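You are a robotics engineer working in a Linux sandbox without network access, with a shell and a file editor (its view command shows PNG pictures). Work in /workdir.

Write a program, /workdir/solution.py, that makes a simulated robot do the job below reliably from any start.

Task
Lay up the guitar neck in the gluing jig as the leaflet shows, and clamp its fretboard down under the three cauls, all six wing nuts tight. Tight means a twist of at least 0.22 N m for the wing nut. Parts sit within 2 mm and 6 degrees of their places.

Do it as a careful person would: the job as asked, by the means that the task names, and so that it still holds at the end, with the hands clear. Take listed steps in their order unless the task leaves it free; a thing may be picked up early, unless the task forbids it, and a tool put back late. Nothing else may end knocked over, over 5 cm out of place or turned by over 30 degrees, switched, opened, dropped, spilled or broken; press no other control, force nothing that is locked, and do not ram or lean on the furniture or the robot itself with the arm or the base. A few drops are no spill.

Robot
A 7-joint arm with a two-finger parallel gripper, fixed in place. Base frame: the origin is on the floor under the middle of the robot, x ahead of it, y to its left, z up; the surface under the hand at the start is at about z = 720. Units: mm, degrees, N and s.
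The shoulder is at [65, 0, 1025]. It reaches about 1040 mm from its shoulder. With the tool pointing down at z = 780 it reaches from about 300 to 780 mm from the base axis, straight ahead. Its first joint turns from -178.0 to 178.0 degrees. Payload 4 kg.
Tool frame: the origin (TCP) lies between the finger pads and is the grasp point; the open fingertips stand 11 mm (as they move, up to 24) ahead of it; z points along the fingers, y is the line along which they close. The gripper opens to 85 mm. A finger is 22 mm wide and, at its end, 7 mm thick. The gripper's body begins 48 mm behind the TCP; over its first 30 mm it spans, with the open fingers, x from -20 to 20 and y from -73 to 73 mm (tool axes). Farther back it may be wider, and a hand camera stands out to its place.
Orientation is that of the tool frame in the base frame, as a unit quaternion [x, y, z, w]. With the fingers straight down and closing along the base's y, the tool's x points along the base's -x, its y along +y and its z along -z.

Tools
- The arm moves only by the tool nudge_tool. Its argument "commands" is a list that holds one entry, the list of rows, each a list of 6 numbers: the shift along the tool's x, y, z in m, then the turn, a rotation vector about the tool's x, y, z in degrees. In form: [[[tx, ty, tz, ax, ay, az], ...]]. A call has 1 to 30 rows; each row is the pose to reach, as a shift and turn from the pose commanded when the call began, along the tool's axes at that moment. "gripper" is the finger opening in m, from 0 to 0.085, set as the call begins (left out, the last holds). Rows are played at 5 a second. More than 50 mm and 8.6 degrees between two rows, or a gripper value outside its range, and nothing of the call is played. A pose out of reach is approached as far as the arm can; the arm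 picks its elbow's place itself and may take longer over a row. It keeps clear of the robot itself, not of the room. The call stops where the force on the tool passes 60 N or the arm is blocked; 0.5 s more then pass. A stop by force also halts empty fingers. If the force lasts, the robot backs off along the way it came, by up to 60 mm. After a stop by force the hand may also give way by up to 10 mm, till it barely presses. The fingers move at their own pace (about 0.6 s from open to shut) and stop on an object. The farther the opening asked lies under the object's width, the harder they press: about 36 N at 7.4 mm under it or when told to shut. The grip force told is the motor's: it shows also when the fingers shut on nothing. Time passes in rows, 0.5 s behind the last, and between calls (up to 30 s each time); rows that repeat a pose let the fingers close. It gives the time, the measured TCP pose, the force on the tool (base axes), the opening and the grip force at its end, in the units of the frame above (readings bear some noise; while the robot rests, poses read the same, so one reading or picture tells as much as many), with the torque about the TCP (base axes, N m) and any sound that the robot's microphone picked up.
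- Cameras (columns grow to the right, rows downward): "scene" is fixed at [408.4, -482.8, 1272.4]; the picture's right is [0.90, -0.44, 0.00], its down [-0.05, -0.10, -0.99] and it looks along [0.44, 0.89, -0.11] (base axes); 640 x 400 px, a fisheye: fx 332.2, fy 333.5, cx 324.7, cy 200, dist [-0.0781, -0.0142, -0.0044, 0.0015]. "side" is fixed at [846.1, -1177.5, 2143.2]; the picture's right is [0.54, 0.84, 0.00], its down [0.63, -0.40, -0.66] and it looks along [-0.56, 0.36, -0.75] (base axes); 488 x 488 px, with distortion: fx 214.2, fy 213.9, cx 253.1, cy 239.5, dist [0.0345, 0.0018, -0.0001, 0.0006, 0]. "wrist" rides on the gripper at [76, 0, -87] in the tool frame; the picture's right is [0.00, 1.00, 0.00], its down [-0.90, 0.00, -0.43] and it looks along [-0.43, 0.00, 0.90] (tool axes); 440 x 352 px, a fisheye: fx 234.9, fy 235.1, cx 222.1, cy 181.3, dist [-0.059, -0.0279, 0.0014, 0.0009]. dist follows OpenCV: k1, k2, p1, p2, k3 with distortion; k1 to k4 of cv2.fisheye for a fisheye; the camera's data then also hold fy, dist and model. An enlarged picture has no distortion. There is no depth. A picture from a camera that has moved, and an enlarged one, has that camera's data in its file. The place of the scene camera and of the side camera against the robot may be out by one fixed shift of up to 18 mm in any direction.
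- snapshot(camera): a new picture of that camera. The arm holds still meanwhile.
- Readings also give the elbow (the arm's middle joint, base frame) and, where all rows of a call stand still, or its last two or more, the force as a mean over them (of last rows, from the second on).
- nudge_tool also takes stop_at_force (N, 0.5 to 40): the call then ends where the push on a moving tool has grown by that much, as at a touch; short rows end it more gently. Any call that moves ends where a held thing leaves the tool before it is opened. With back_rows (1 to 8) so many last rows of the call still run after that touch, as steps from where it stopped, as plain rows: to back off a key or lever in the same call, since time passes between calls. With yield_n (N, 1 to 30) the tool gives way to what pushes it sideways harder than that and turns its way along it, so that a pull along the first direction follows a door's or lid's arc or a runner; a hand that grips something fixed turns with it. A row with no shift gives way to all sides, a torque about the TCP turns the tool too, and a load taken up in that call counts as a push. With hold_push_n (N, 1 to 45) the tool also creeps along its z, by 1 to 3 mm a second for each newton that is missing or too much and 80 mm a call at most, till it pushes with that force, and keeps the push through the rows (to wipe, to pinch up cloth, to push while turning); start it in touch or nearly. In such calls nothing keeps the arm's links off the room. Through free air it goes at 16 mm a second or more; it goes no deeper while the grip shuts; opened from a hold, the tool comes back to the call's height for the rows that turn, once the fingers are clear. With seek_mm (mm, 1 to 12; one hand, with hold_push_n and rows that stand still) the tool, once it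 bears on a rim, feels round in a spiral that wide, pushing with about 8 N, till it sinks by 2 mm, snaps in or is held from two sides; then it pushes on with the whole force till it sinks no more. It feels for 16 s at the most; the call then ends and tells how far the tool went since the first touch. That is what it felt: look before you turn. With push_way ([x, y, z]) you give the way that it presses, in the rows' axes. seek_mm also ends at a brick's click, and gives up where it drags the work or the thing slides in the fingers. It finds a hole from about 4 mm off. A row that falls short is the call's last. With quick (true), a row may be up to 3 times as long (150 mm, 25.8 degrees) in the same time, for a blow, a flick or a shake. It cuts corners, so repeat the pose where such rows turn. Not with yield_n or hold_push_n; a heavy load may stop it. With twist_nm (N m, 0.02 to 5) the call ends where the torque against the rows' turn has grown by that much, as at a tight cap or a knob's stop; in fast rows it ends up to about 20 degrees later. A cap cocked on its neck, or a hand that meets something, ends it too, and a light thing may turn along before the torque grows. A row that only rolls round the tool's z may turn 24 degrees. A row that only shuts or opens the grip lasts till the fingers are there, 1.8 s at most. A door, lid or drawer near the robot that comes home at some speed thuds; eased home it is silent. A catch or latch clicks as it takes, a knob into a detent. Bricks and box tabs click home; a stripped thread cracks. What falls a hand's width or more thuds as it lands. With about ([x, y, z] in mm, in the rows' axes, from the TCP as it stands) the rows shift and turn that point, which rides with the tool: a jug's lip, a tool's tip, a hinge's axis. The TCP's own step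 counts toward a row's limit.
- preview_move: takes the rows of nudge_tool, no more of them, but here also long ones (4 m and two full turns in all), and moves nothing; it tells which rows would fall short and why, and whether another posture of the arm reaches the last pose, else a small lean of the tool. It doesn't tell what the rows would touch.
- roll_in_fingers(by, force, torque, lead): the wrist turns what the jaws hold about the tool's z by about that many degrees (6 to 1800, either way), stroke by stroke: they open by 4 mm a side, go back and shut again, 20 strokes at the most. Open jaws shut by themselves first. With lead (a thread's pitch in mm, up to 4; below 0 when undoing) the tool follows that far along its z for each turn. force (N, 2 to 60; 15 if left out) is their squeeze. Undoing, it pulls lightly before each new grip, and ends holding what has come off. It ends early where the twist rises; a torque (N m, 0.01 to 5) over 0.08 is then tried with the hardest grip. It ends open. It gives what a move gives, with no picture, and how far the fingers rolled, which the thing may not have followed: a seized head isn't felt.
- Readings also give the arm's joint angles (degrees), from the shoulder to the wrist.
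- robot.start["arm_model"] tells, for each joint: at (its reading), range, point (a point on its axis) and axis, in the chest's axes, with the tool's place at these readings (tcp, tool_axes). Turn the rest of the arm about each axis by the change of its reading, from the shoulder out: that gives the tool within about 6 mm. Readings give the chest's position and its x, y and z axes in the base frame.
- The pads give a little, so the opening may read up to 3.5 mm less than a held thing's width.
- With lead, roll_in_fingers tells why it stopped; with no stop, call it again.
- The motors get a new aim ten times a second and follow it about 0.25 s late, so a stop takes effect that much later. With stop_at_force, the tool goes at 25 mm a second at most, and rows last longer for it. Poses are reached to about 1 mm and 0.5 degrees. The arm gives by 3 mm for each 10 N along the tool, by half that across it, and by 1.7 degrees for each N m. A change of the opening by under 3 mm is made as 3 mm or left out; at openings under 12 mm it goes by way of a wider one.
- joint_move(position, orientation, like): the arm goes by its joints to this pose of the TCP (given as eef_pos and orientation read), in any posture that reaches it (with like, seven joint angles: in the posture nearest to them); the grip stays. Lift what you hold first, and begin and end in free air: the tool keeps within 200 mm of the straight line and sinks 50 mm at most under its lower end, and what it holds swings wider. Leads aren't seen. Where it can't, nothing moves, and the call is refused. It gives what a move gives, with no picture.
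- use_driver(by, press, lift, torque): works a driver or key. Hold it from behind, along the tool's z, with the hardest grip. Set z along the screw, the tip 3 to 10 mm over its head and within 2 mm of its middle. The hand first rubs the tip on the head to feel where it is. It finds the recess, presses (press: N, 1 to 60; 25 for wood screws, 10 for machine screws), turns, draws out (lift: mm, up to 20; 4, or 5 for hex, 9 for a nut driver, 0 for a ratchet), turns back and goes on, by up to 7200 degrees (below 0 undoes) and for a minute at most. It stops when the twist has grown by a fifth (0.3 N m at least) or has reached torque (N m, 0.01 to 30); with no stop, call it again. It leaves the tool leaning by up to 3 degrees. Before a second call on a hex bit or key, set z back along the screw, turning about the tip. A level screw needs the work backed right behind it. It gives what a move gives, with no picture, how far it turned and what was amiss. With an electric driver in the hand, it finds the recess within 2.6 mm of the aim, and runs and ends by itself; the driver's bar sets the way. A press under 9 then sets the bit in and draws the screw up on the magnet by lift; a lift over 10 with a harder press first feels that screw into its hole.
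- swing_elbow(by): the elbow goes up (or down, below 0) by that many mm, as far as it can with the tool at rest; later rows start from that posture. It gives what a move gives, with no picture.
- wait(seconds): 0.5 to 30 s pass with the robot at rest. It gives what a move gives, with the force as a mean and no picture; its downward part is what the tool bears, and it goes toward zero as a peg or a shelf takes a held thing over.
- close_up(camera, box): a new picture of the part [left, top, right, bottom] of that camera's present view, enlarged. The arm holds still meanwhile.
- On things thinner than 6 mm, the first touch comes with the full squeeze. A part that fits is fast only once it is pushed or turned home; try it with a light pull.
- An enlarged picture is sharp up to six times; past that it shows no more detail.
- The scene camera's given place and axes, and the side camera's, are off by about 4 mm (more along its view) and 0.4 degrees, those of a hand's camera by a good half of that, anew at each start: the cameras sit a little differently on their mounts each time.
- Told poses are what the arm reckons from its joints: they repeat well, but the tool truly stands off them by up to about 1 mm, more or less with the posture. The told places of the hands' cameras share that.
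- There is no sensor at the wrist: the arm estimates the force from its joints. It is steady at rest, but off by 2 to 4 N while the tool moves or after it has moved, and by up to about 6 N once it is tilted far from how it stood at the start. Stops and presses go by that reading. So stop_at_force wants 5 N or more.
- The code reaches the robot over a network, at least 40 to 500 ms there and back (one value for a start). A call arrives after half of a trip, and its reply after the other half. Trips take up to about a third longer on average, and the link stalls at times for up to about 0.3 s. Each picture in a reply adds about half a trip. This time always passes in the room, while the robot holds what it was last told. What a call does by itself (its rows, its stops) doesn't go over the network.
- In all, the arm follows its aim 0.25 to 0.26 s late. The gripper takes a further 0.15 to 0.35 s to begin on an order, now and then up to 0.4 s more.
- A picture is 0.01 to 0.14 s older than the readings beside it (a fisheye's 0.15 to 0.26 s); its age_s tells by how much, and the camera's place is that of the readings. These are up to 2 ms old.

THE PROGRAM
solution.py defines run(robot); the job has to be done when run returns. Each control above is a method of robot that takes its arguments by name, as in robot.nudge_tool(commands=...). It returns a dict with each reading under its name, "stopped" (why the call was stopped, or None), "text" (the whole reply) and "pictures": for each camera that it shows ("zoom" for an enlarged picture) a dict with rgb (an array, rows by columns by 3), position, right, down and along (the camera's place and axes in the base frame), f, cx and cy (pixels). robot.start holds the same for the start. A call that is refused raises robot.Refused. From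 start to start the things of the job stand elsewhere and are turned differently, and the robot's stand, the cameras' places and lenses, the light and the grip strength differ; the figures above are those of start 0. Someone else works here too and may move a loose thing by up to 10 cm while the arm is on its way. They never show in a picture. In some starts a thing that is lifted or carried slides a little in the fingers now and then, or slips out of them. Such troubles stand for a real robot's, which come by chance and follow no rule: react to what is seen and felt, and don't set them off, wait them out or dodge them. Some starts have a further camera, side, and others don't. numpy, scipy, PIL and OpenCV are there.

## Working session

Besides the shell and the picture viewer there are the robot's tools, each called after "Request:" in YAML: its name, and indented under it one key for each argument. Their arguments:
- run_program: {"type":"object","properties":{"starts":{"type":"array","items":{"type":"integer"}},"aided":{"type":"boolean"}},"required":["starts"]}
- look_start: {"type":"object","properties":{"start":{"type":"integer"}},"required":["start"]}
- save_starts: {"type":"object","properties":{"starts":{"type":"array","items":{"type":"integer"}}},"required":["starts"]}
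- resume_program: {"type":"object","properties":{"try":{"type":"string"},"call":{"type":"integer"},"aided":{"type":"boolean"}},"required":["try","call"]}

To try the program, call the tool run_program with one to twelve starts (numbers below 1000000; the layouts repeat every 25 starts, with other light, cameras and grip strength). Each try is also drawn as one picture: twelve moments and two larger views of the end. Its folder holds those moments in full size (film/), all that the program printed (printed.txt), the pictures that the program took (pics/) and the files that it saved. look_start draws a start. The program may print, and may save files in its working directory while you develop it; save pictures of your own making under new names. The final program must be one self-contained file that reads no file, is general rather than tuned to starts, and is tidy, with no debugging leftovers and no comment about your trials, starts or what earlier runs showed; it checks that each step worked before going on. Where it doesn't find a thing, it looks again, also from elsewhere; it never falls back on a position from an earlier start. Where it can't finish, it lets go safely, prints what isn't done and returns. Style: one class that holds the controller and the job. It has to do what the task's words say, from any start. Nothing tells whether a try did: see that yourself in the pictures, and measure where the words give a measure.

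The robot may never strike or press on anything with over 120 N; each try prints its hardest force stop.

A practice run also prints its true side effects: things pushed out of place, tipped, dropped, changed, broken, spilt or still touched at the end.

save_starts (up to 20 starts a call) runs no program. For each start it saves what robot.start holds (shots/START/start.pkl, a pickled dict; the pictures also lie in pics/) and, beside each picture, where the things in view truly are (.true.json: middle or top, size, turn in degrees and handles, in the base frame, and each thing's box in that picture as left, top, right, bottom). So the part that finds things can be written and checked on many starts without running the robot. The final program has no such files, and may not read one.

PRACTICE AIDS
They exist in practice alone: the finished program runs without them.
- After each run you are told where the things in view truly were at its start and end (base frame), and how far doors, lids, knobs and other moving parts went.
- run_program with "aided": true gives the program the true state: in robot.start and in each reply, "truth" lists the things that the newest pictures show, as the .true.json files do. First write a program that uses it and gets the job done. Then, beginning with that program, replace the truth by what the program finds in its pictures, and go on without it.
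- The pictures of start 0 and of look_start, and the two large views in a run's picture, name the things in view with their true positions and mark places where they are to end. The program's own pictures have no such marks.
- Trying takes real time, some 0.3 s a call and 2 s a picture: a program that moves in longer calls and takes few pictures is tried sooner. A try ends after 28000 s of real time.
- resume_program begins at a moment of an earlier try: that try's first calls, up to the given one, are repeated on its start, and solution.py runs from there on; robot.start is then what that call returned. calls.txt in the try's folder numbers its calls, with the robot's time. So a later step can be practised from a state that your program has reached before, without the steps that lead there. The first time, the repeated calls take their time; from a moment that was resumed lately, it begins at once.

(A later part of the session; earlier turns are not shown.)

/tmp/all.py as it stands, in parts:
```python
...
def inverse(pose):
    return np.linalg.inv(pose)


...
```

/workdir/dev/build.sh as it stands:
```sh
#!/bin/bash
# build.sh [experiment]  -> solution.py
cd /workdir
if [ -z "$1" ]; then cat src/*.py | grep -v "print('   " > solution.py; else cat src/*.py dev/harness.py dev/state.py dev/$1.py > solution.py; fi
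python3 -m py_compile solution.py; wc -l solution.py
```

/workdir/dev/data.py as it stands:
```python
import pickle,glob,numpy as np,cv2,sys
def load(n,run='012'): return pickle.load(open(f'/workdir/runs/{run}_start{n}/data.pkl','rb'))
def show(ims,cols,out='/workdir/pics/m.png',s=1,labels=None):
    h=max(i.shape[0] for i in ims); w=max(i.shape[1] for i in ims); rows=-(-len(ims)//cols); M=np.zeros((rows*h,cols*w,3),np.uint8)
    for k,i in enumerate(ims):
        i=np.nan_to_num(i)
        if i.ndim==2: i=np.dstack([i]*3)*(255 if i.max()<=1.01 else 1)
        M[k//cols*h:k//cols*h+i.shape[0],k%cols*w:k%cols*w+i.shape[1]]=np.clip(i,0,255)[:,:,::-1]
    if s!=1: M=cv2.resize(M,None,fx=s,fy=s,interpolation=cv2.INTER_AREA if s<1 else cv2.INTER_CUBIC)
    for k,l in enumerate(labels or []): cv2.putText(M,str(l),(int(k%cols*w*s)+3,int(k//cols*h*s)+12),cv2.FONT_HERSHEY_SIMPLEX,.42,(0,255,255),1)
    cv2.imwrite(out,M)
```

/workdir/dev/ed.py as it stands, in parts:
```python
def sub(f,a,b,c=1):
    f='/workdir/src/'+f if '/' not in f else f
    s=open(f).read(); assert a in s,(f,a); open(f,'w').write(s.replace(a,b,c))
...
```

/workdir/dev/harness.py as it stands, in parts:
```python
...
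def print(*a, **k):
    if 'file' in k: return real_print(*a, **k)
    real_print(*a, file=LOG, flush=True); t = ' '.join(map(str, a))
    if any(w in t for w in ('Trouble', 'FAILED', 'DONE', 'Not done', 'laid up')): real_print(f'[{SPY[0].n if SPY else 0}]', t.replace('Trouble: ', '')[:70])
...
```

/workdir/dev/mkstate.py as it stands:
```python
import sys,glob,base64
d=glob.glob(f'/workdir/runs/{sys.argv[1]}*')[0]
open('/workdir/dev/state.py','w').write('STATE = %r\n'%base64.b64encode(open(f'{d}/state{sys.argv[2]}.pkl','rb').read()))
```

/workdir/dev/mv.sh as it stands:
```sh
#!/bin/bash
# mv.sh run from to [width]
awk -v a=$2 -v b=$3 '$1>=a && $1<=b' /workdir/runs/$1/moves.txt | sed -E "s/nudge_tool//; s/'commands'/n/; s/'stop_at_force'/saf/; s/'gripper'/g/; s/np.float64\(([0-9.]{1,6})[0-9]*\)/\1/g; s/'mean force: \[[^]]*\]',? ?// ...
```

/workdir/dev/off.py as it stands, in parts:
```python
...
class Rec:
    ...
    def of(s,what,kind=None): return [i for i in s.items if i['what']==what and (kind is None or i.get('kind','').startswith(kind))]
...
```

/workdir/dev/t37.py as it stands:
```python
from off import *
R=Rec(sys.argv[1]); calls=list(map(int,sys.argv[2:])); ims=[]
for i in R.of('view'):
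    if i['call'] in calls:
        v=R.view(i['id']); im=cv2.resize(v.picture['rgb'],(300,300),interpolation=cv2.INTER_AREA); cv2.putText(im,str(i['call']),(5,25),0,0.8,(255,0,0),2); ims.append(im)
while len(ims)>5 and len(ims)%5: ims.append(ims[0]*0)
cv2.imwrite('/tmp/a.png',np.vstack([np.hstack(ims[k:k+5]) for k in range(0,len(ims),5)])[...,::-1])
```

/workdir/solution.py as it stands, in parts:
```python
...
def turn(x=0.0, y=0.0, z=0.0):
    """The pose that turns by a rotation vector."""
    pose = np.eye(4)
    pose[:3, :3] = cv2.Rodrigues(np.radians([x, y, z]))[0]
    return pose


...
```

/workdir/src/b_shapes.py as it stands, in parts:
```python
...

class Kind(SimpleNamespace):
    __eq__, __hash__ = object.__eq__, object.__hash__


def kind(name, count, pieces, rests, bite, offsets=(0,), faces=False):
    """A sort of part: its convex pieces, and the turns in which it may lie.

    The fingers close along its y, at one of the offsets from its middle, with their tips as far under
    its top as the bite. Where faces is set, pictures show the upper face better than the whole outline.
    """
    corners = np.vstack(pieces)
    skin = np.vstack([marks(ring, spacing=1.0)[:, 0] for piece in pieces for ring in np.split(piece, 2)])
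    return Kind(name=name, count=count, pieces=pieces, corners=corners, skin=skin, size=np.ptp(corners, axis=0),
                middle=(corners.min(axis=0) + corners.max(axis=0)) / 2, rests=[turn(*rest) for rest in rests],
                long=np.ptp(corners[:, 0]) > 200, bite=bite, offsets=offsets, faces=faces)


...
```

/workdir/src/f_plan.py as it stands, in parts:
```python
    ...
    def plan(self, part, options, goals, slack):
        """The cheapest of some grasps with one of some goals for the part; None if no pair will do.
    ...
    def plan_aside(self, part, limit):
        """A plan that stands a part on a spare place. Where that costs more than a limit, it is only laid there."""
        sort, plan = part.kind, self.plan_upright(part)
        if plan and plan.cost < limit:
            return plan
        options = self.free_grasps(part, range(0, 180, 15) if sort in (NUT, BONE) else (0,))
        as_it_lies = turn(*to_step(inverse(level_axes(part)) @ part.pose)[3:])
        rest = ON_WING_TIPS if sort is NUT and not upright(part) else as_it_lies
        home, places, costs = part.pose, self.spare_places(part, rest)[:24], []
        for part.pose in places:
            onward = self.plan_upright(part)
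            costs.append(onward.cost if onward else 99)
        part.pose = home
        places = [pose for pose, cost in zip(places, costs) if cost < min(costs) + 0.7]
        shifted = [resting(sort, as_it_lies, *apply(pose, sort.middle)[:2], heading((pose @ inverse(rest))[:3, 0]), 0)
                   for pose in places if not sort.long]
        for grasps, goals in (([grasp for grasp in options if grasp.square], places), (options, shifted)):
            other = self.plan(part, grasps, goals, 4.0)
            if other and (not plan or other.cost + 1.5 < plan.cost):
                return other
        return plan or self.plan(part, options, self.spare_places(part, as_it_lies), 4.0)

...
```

Request:
resume_program:
  try: "047_start19"
  call: 61
  aided: true

```text
start 19: the program ran to its end; ended at 234 s after 42 calls; force stops 0; side effects: none; picture: runs/058_start19/film.png
truly, at the start (base frame, mm): truss rod middle [316.0, 429.0, 733.0], turned -45.0 degrees; carbon strip middle [340.0, 453.0, 733.0], turned -45.0 degrees; carbon strip middle [364.0, 477.0, 733.0], turned -45.0 degrees; slotted fretboard middle [276.0, 390.0, 731.0], turned -45.0 degrees; bone nut middle [696.0, 263.0, 726.0], turned 82.0 degrees; cork-faced caul middle [549.0, 281.0, 729.0], turned -121.0 degrees; cork-faced caul middle [582.0, 105.0, 729.0], turned 123.0 degrees; cork-faced caul middle [516.0, 161.0, 729.0], turned 130.0 degrees; wing nut middle [-37.0, 633.0, 727.0], turned -41.0 degrees; wing nut middle [146.0, 643.0, 729.0], turned -155.0 degrees; wing nut middle [24.0, 749.0, 727.0], turned -65.0 degrees; wing nut middle [104.0, 779.0, 727.0], turned 16.0 degrees; wing nut middle [-18.0, 692.0, 727.0], turned 117.0 degrees; wing nut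 middle [58.0, 566.0, 726.0], turned -76.0 degrees
truly, at the end (base frame, mm): truss rod middle [483.0, 495.0, 755.0], turned -45.0 degrees; carbon strip middle [340.0, 453.0, 733.0], turned -45.0 degrees; carbon strip middle [364.0, 477.0, 733.0], turned -45.0 degrees; slotted fretboard middle [276.0, 390.0, 731.0], turned -45.0 degrees; bone nut middle [696.0, 263.0, 726.0], turned 82.0 degrees; cork-faced caul middle [549.0, 281.0, 729.0], turned -121.0 degrees; cork-faced caul middle [582.0, 105.0, 729.0], turned 123.0 degrees; cork-faced caul middle [516.0, 161.0, 729.0], turned 130.0 degrees; wing nut middle [-37.0, 633.0, 727.0], turned -41.0 degrees; wing nut middle [146.0, 643.0, 729.0], turned -155.0 degrees; wing nut middle [24.0, 749.0, 727.0], turned -65.0 degrees; wing nut middle [104.0, 779.0, 727.0], turned 16.0 degrees; wing nut middle [-18.0, 692.0, 727.0], turned 117.0 degrees; wing nut middle [58.0, 566.0, 726.0], turned -76.0 degrees; leaflet middle [579.0, 671.0, 853.0], turned -49.0 degrees
[40] DONE True
[42] DONE [('truss rod', array([-2.67154493,  0.27458708, 35.58144462]), np
```

```bash
cd /workdir/dev; cat ../runs/058_start19/log.txt | cut -c1-140; python3 mkstate.py 049_start19 26; ./build.sh exp_h
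```

```text
   feel 8.5 4.0 0.1
   feel 0.2 0.1 -0.2
DONE True
== bar call 40 t=230.7
DONE [('truss rod', array([-2.67154493,  0.27458708, 35.58144462]), np.float64(-0.11351690699706296), 0)]
1889 solution.py
```

Request:
resume_program:
  try: "049_start19"
  call: 26
  aided: true

```text
start 19: the program ran to its end; ended at 480 s after 201 calls; force stops 0; side effects: none; picture: runs/059_start19/film.png
truly, at the start (base frame, mm): truss rod middle [316.0, 429.0, 733.0], turned -45.0 degrees; carbon strip middle [340.0, 453.0, 733.0], turned -45.0 degrees; carbon strip middle [364.0, 477.0, 733.0], turned -45.0 degrees; slotted fretboard middle [276.0, 390.0, 731.0], turned -45.0 degrees; bone nut middle [696.0, 263.0, 726.0], turned 82.0 degrees; cork-faced caul middle [549.0, 281.0, 729.0], turned -121.0 degrees; cork-faced caul middle [582.0, 105.0, 729.0], turned 123.0 degrees; cork-faced caul middle [516.0, 161.0, 729.0], turned 130.0 degrees; wing nut middle [-37.0, 633.0, 727.0], turned -41.0 degrees; wing nut middle [146.0, 643.0, 729.0], turned -155.0 degrees; wing nut middle [24.0, 749.0, 727.0], turned -65.0 degrees; wing nut middle [104.0, 779.0, 727.0], turned 16.0 degrees; wing nut middle [-18.0, 692.0, 727.0], turned 117.0 degrees; wing nut middle [58.0, 566.0, 726.0], turned -76.0 degrees
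truly, at the end (base frame, mm): truss rod middle [483.0, 495.0, 755.0], turned -45.0 degrees; carbon strip middle [341.0, 454.0, 733.0], turned -45.0 degrees; carbon strip middle [364.0, 477.0, 733.0], turned -45.0 degrees; slotted fretboard middle [276.0, 390.0, 731.0], turned -45.0 degrees; bone nut middle [696.0, 263.0, 726.0], turned 82.0 degrees; cork-faced caul middle [549.0, 281.0, 729.0], turned -121.0 degrees; cork-faced caul middle [582.0, 105.0, 729.0], turned 123.0 degrees; cork-faced caul middle [516.0, 161.0, 729.0], turned 130.0 degrees; wing nut middle [-37.0, 633.0, 727.0], turned -41.0 degrees; wing nut middle [146.0, 643.0, 729.0], turned -155.0 degrees; wing nut middle [24.0, 749.0, 727.0], turned -65.0 degrees; wing nut middle [104.0, 779.0, 727.0], turned 16.0 degrees; wing nut middle [-18.0, 692.0, 727.0], turned 117.0 degrees; wing nut middle [58.0, 566.0, 726.0], turned -76.0 degrees; leaflet middle [579.0, 671.0, 853.0], turned -49.0 degrees
[25] DONE [([-74, -164, 14], 0)] True
[58] DONE [([-8, -12, 44], 90)] False
[77] DONE [([-83, -153, 16], 90)] False
[95] DONE [([-83, -153, 16], 90)] False
[113] DONE [([-84, -154, 16], 90)] False
[116] the fingers did not get down beside the truss rod.
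[142] DONE [([-83, -154, 16], 90)] False
[160] DONE [([-84, -176, 17], 88)] False
[181] DONE [([-65, -177, 19], 178)] True
[201] DONE True
```

```bash
cd /workdir/dev; python3 t37.py 059_start19 19 21 23 25 71 175 177 179 181 77; grep -v "^DONE" ../runs/059_start19/log.txt | cut -c1-120
```

```text
  [25] settle truss rod at [ -66.3 -164.    12.3] tilt 0 share 0.91 score 0.88
  [58] settle truss rod at [ -0.6 -10.9  43.4] tilt 91 share 0.95 score 0.91
  [77] settle truss rod at [ -74.9 -153.3   14.7] tilt 90 share 0.87 score 0.90
  [95] settle truss rod at [ -74.7 -153.8   14.7] tilt 90 share 0.82 score 0.90
  [113] settle truss rod at [ -74.6 -153.6   14.2] tilt 90 share 0.87 score 0.90
Trouble: the fingers did not get down beside the truss rod.
  [142] settle truss rod at [ -74.6 -154.4   13.3] tilt 90 share 0.92 score 0.90
  [160] settle truss rod at [ -75.5 -177.4   15.7] tilt 90 share 0.92 score 0.90
  [181] settle truss rod at [ -74.  -175.7   17.6] tilt 1 share 0.98 score 0.90
   along 4 0.52
   short 0.45 bite 6.3 pitch 0.9
   feel 0.0 0.1 -0.2
== bar call 201 t=479.9
```

View /tmp/a.png

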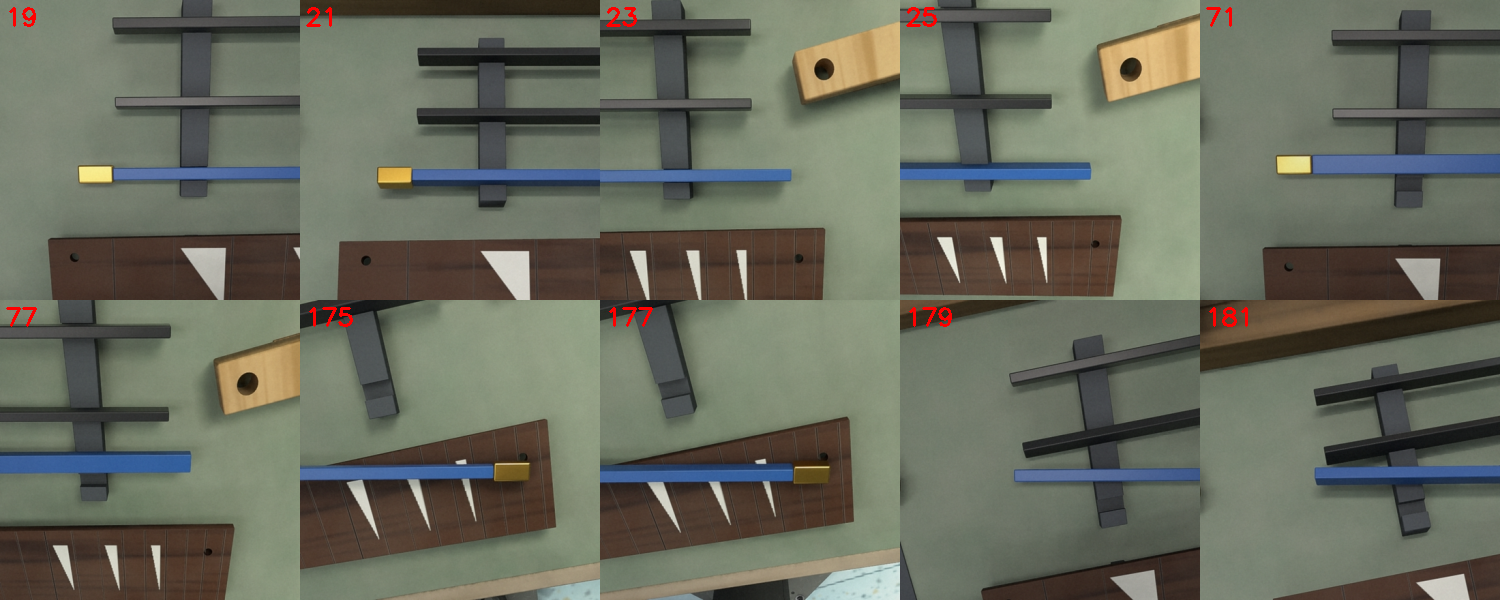

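```bash
cd /workdir/dev; ./mv.sh 059_start19 59 175 170 | grep -vE "gap 8[45]" | awk '{print}' | sed -E 's/ T \[[^]]*\]//; s/\[[-0-9,]*\]$//' | cut -c1-110 | head -60; python3 - <<'E'
from off import *
R=Rec('059_start19')
for i in R.of('view'):
    if i['call'] in (60,79,97,115,144,162): T=inverse(i['frame'])@i['tool']; print(i['call'],'z',T[:3,2],'y',T[:3,1])
E
```

```text
59 189.8  {n: 16,g: 0.0230} p [-35.9,-13.2,97.2] F [-1.0,1.1,0.2] gap 23.7 0.1 
60 191.9 swing_elbow {'by': 200} p [-35.4,-13.4,97.1] F [-1.7,1.7,-0.5] gap 23.7 0.1 [46,58,-16,56,15,67,80] N
62 194.4  {n: 6,saf: 12} p [-35.6,-13.8,64.9] F [0.8,0.8,0.4] gap 23.7 0.0 
63 195.6  {n: 1,g: 0.0} p [-35.4,-13.3,64.7] F [1.3,1.5,0.1] gap 9.6 40.0 
64 197.1  {n: 4} p [-35.1,-13.1,89.4] F [1.0,1.9,-1.0] gap 9.2 39.5 
65 199.9  {n: 11} p [-110.4,-153.2,59.6] F [0.2,1.0,-1.4] gap 9.2 40.2 
66 202.5  {n: 10,saf: 18.0} p [-110.2,-153.6,37.1] F [2.3,2.1,0.0] gap 9.2 40.0 
67 203.5  {n: 2} p [-110.2,-153.4,37.2] F [2.4,2.0,0.0] gap 9.2 39.9 
68 204.7  {n: 1,g: 0.0212} p [-110.2,-153.4,37.3] F [2.5,1.9,0.8] gap 21.6 0.1 
69 206.1  {n: 4} p [-109.7,-154.0,72.3] F [-0.3,1.2,-2.0] gap 21.6 0.1 
78 227.8  {n: 16,g: 0.0170} p [-95.2,-153.7,69.4] F [0.1,1.2,0.3] gap 16.8 0.1 
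80 230.4  {n: 6,saf: 12} p [-94.5,-153.9,37.3] F [0.7,0.3,1.2] gap 16.8 0.1 
81 231.6  {n: 1,g: 0.0} p [-94.5,-153.9,37.2] F [0.7,0.3,1.2] gap 9.2 39.0 
82 233.0  {n: 4} p [-94.5,-154.3,62.6] F [0.8,0.7,-0.1] gap 9.2 40.0 
83 234.0  {n: 2} p [-94.6,-153.7,59.0] F [0.4,1.4,-1.9] gap 9.2 39.9 
84 236.7  {n: 10,saf: 18.0} p [-94.8,-153.3,37.3] F [0.5,1.1,1.4] gap 9.2 39.9 
85 237.7  {n: 2} p [-94.2,-154.0,37.4] F [0.9,-0.2,-0.8] gap 9.2 39.6 
86 238.9  {n: 1,g: 0.0212} p [-94.3,-153.8,37.5] F [1.0,-0.2,0.5] gap 20.8 0.0 
87 240.3  {n: 4} p [-94.2,-153.6,72.5] F [0.5,2.6,1.2] gap 20.8 0.1 
96 261.3  {n: 16,g: 0.0170} p [-95.0,-153.8,69.4] F [-1.6,1.2,0.7] gap 16.8 0.0 
98 263.9  {n: 6,saf: 12} p [-95.3,-154.0,38.1] F [1.1,0.7,0.5] gap 16.8 0.1 
99 265.1  {n: 1,g: 0.0} p [-95.3,-154.0,38.2] F [1.0,0.8,0.9] gap 9.2 39.2 
100 266.5  {n: 4} p [-95.0,-154.2,63.0] F [0.4,0.2,-1.5] gap 9.2 39.7 
101 267.5  {n: 2} p [-96.1,-153.9,60.3] F [0.9,-0.2,-0.8] gap 9.2 39.8 
102 270.1  {n: 10,saf: 18.0} p [-95.7,-153.3,38.3] F [2.0,0.8,2.3] gap 9.2 39.8 
103 271.1  {n: 2} p [-95.7,-153.5,38.3] F [1.8,-0.2,1.4] gap 9.2 40.2 
104 272.4  {n: 1,g: 0.0212} p [-95.7,-153.5,38.3] F [1.9,0.1,0.9] gap 20.8 0.0 
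105 273.8  {n: 4} p [-95.0,-154.1,73.5] F [-0.4,0.2,0.8] gap 20.8 0.1 
114 292.5  {n: 17,g: 0.0159} p [-93.5,-127.7,55.2] F [0.9,2.5,0.8] gap 15.6 0.0 
116 294.8  {n: 6,saf: 12} p [-94.4,-139.2,41.9] F [0.7,1.3,1.2] gap 15.6 0.1 [58,75,5,36,-11,103,-99] stopped 
117 296.4  {n: 1,g: 0.0256} p [-94.9,-138.4,42.8] F [0.9,1.7,3.7] gap 25.6 0.2 
118 298.1  {n: 5} p [-94.6,-139.1,81.0] F [1.2,2.5,0.1] gap 25.2 0.0 
143 360.7  {n: 16,g: 0.0230} p [-94.4,-155.0,69.6] F [-0.8,2.2,1.2] gap 23.1 0.1 
145 363.3  {n: 6,saf: 12} p [-94.4,-153.6,37.8] F [0.4,2.8,0.0] gap 23.1 0.0 
146 364.7  {n: 1,g: 0.0} p [-94.5,-153.4,37.9] F [0.7,3.1,-0.2] gap 9.2 39.9 
147 366.1  {n: 4} p [-95.2,-154.2,62.9] F [0.8,0.7,-3.2] gap 9.2 40.1 
148 367.7  {n: 5} p [-94.4,-173.9,59.5] F [0.4,0.5,-1.0] gap 9.2 40.2 
149 370.3  {n: 10,saf: 18.0} p [-94.7,-174.3,39.1] F [0.0,2.4,4.5] gap 9.2 40.0 
150 371.4  {n: 2} p [-94.7,-174.3,39.2] F [0.4,2.6,1.7] gap 9.2 39.5 
151 372.6  {n: 1,g: 0.0212} p [-94.7,-174.4,39.2] F [0.9,2.3,1.4] gap 20.8 0.1 
152 374.0  {n: 4} p [-94.7,-174.4,74.8] F [0.9,0.6,-1.9] gap 20.8 0.0 
161 392.0  {n: 17,g: 0.0249} p [-90.6,-148.4,54.6] F [1.7,1.6,0.6] gap 25.2 0.0 
162 394.0 swing_elbow {'by': 200} p [-90.4,-148.5,54.6] F [0.6,-0.3,1.4] gap 25.2 0.2 [50,72,-11,43,-2,98,68] 
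164 396.3  {n: 6,saf: 12} p [-93.3,-163.0,33.1] F [2.7,1.1,1.0] gap 25.2 0.0 
165 397.5  {n: 1,g: 0.0009} p [-93.3,-163.0,33.0] F [2.8,1.1,1.1] gap 10.4 39.3 
166 398.9  {n: 4} p [-93.0,-163.2,58.1] F [2.5,2.3,-1.7] gap 10.4 40.3 
167 405.6  {n: 30} p [-52.9,-170.0,55.1] F [2.0,1.0,-0.3] gap 10.4 39.3 
168 406.4  {n: 1} p [-53.1,-170.7,56.6] F [1.5,-0.4,-0.2] gap 10.4 39.8 
169 409.1  {n: 10,saf: 18.0} p [-53.1,-170.6,35.5] F [-1.0,0.8,5.0] gap 10.4 39.6 
170 410.1  {n: 2} p [-53.1,-170.7,35.6] F [-0.6,1.6,1.9] gap 10.4 40.2 
171 411.3  {n: 1,g: 0.0144} p [-53.1,-170.6,35.6] F [-0.5,1.6,1.6] gap 14.4 0.1 
172 413.5  {n: 8} p [-50.8,-159.6,52.7] F [1.7,-0.2,-1.2] gap 14.4 0.0 
173 414.9  {n: 4} p [-51.2,-160.0,87.6] F [1.7,-1.5,-0.1] gap 14.4 0.0 
79 z [ 0.01  0.   -1.  ] y [-0. -1. -0.]
97 z [-0. -0. -1.] y [ 0. -1.  0.]
115 z [ 0.   -0.58 -0.82] y [ 0.   -0.82  0.58]
144 z [-0. -0. -1.] y [ 0.01 -1.    0.  ]
```

```bash
cd /workdir/dev; python3 - <<'E'
from ed import *
sub('f_plan.py',"""        part.pose = home
        places = [pose""","""        part.pose = home
        if plan and plan.cost < min(costs, default=99) + 1:
            return plan
        places = [pose""")
sub('b_shapes.py','''class Kind(SimpleNamespace):
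    __eq__, __hash__ = object.__eq__, object.__hash__


''','')
sub('b_shapes.py','''    return Kind(name=name, count=count, pieces=pieces, corners=corners, skin=skin, size=np.ptp(corners, axis=0),
                middle=(corners.min(axis=0) + corners.max(axis=0)) / 2, rests=[turn(*rest) for rest in rests],
                long=np.ptp(corners[:, 0]) > 200, bite=bite, offsets=offsets, faces=faces)''','''    size = np.ptp(corners, axis=0)
    return SimpleNamespace(name=name, count=count, pieces=pieces, corners=corners, skin=skin, size=size,
                           middle=corners.min(axis=0) + size / 2, rests=[turn(*rest) for rest in rests],
                           long=size[0] > 200, bite=bite, offsets=offsets, faces=faces)''')
E
./build.sh; awk 'length>120{print NR": "length}' ../solution.py | wc -l;  awk 'length>120{print NR": "$0}' ../solution.py
```

```text
1791 solution.py
38
225: BONE = kind('bone nut', 1, [block(44, 6, 0, 12)], [(0, 0, 0), (90, 0, 0)], 5.0, (0, -4, 4, -8, 8, -11, 11, -13, 13), faces=True)
226: CAUL = kind('caul', 3, [block(118, 22, 3, 19), block(64, 22, 0, 3)], [(0, 0, 0), (90, 0, 0), (-90, 0, 0), (180, 0, 0)], 11.0,
242:         grey = ramp(red, -0.05, 0.0) * ramp(-red, -0.26, -0.18) * ramp(yellow, -0.35, -0.24) * ramp(-yellow, -0.03, 0.04)
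247:         return ramp(light + red, 0.03, 0.42) * ramp(-yellow, -0.14, -0.04) * ramp(red, -0.1, 0.02) * ramp(-red, -0.5, -0.35)
249:         return ramp(light + red, -0.1, 0.35) * ramp(np.minimum(red + yellow / 2, 4 * red + 0.15), 0.03, 0.22) * ramp(-yellow, -0.5, -0.35)
350:               ([(x, sign * neck_half_width(x)) for x, sign in ((head, -1), (heel, -1), (heel, 1), (head, 1))], NECK_TOP),
353:     shapes += [(circle(x, y, radius), top) for x in (-424.6, -360) for y in (-128, -177, -226.6) for radius, top in ((7, 4), (3, 8))]
411:     rings += [marks(outline, z, 7.0) for outline, front, back in solids for z in np.linspace(front, back, (front - back) // 12 + 2)]
461:         yield SimpleNamespace(pose=pose, width=width, cost=(50 - abs(roll)) / 8 + abs(offset) / 80, closing=0, offset=offset,
488:     offsets = [(spacing * (i + j / 2), spacing * j * 0.866, yaw * k) for i in steps for j in steps for k in ((0, -1, 1) if yaw else (0,))]
604:             pose = inverse(self.frame) @ turn(z=side) @ turn(y=pitch) @ turn(x=swivel) @ turn(y=bend + 90) @ turn(z=180 - roll)
694:             self.note(self.robot.joint_move(position=list(pose[:3, 3]), like=[side, lean, 0, 90 + pitch - lean, 0, bend, 0],
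710:         """A wrist picture: the whole one, or an enlarged one of a square round a target, taken again if it is washed out."""
746:         costs = np.maximum([self.strain(pose) + self.has_failed(pose) for pose in poses], 0.85) + np.maximum(lifts - 25, 0) / 200
784:         number of the change, with what earlier fits have spent of it, may be. Gives the change and the share of marks that lie on an edge.
811:                 step = -np.linalg.solve(heavy @ slopes + np.diag(doubt ** -2), heavy @ miss + (change + spent) / doubt ** 2)
849:                    ('brown', grid([-398], [-40, -20, 0, 20, 40])), ('bench', grid(np.arange(-390, 250, 30.0), [-78, 78])),
862:             match = (seen * wanted).sum(axis=(1, 2)) / np.sqrt((seen ** 2).sum(axis=(1, 2)) * (wanted ** 2).sum() + 1e-9)
903:         for x, side, lean, distance in ((190, 90, 10, 260), (-195, 90, 10, 260), (-195, 180, 0, 170), (-195, 0, 20, 170),
923:         rays = grid((np.arange(width) - picture['cx']) / picture['f'], (np.arange(height) - picture['cy']) / picture['f'], 1)
946:         """How much each pixel looks like a sort of part; NaN under the fingers. Clipped pixels are brighter than they read."""
1019:         sights = [(view, self.image_of(sort, view), lambda view, pose: silhouette(pieces, view, pose)) for view in views]
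1029:             mask = filled([self.pixels(view, apply(part.pose, piece)) for piece in shown_pieces(part.kind, part.pose)], image.shape)
1040:             return np.array([self.from_above([view.log[..., band] for view in views], views, patch).mean() for band in range(3)])
1049:         core = apply(part.pose, grid(np.arange(-half - 40, half + 41), np.linspace(-0.3, 0.3, 5) * sort.size[1], sort.middle[2]))
1050:         profile = np.nan_to_num(self.from_above([self.image_of(sort, view) - 0.4 for view in views], views, core)).mean(axis=0)
1113:                     for slant in (0, 22 if np.linalg.norm(apply(self.frame, end)[:2] - self.shoulder[:2]) > 520 else -22)]
1230:         A wing nut or the bone nut rights itself from a small tilt. An overturned caul is tipped over an edge, onto its next face.
1245:         return self.plan(part, square, [pose for rest in rests for pose in self.spare_places(part, rest)], 1.5 if sort is BONE else 5.0)
1272:         """Free places that the arm reaches with ease, as poses in a given rest: on the bench, or on the rack for a long part."""
1318:             rubs = np.mean([height_at(heights, skin + step * share) > skin[:, 2] + 1 for share in np.linspace(0.1, 1, 9)])
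1365:         share = self.fit_part(part, [self.shoot(target, min(sort.size[0], 100) + 35)], [1, 1, 0.01, 0.01, 0.01, 0.3 if sort.long else 1], [2, 1, 0.6])
1412:         """Presses down both wings of a nut that has rolled over, till it lies on their tips. Tells whether there was room."""
1425:         """Brings a part that lies badly to where it lies better. Where it is hard to take, it is pushed into the open."""
1465:         if self.run_rows([pose @ inverse(self.held.grip) for pose in poses + poses[-1:]], touching=True, stop_at_force=25):
1544:         self.press_part([dipped(end - 1.2, 0, up - min(3 * share, 1), 3 + (last - 3) * share, 0.2 * np.sin(4 * np.pi * share))
1557:             height = self.press_part([move(z=up) @ pose for up in (entry + 1.5, entry + 1.5, entry - 1, entry - 3.5)])[2, 3] - goal[2, 3]
1623:             pose = move(*stud, height + 5) @ tool_pose((0, 0, 0), self.outward(stud), lean) @ move(z=5 - tip_length(opening))
```

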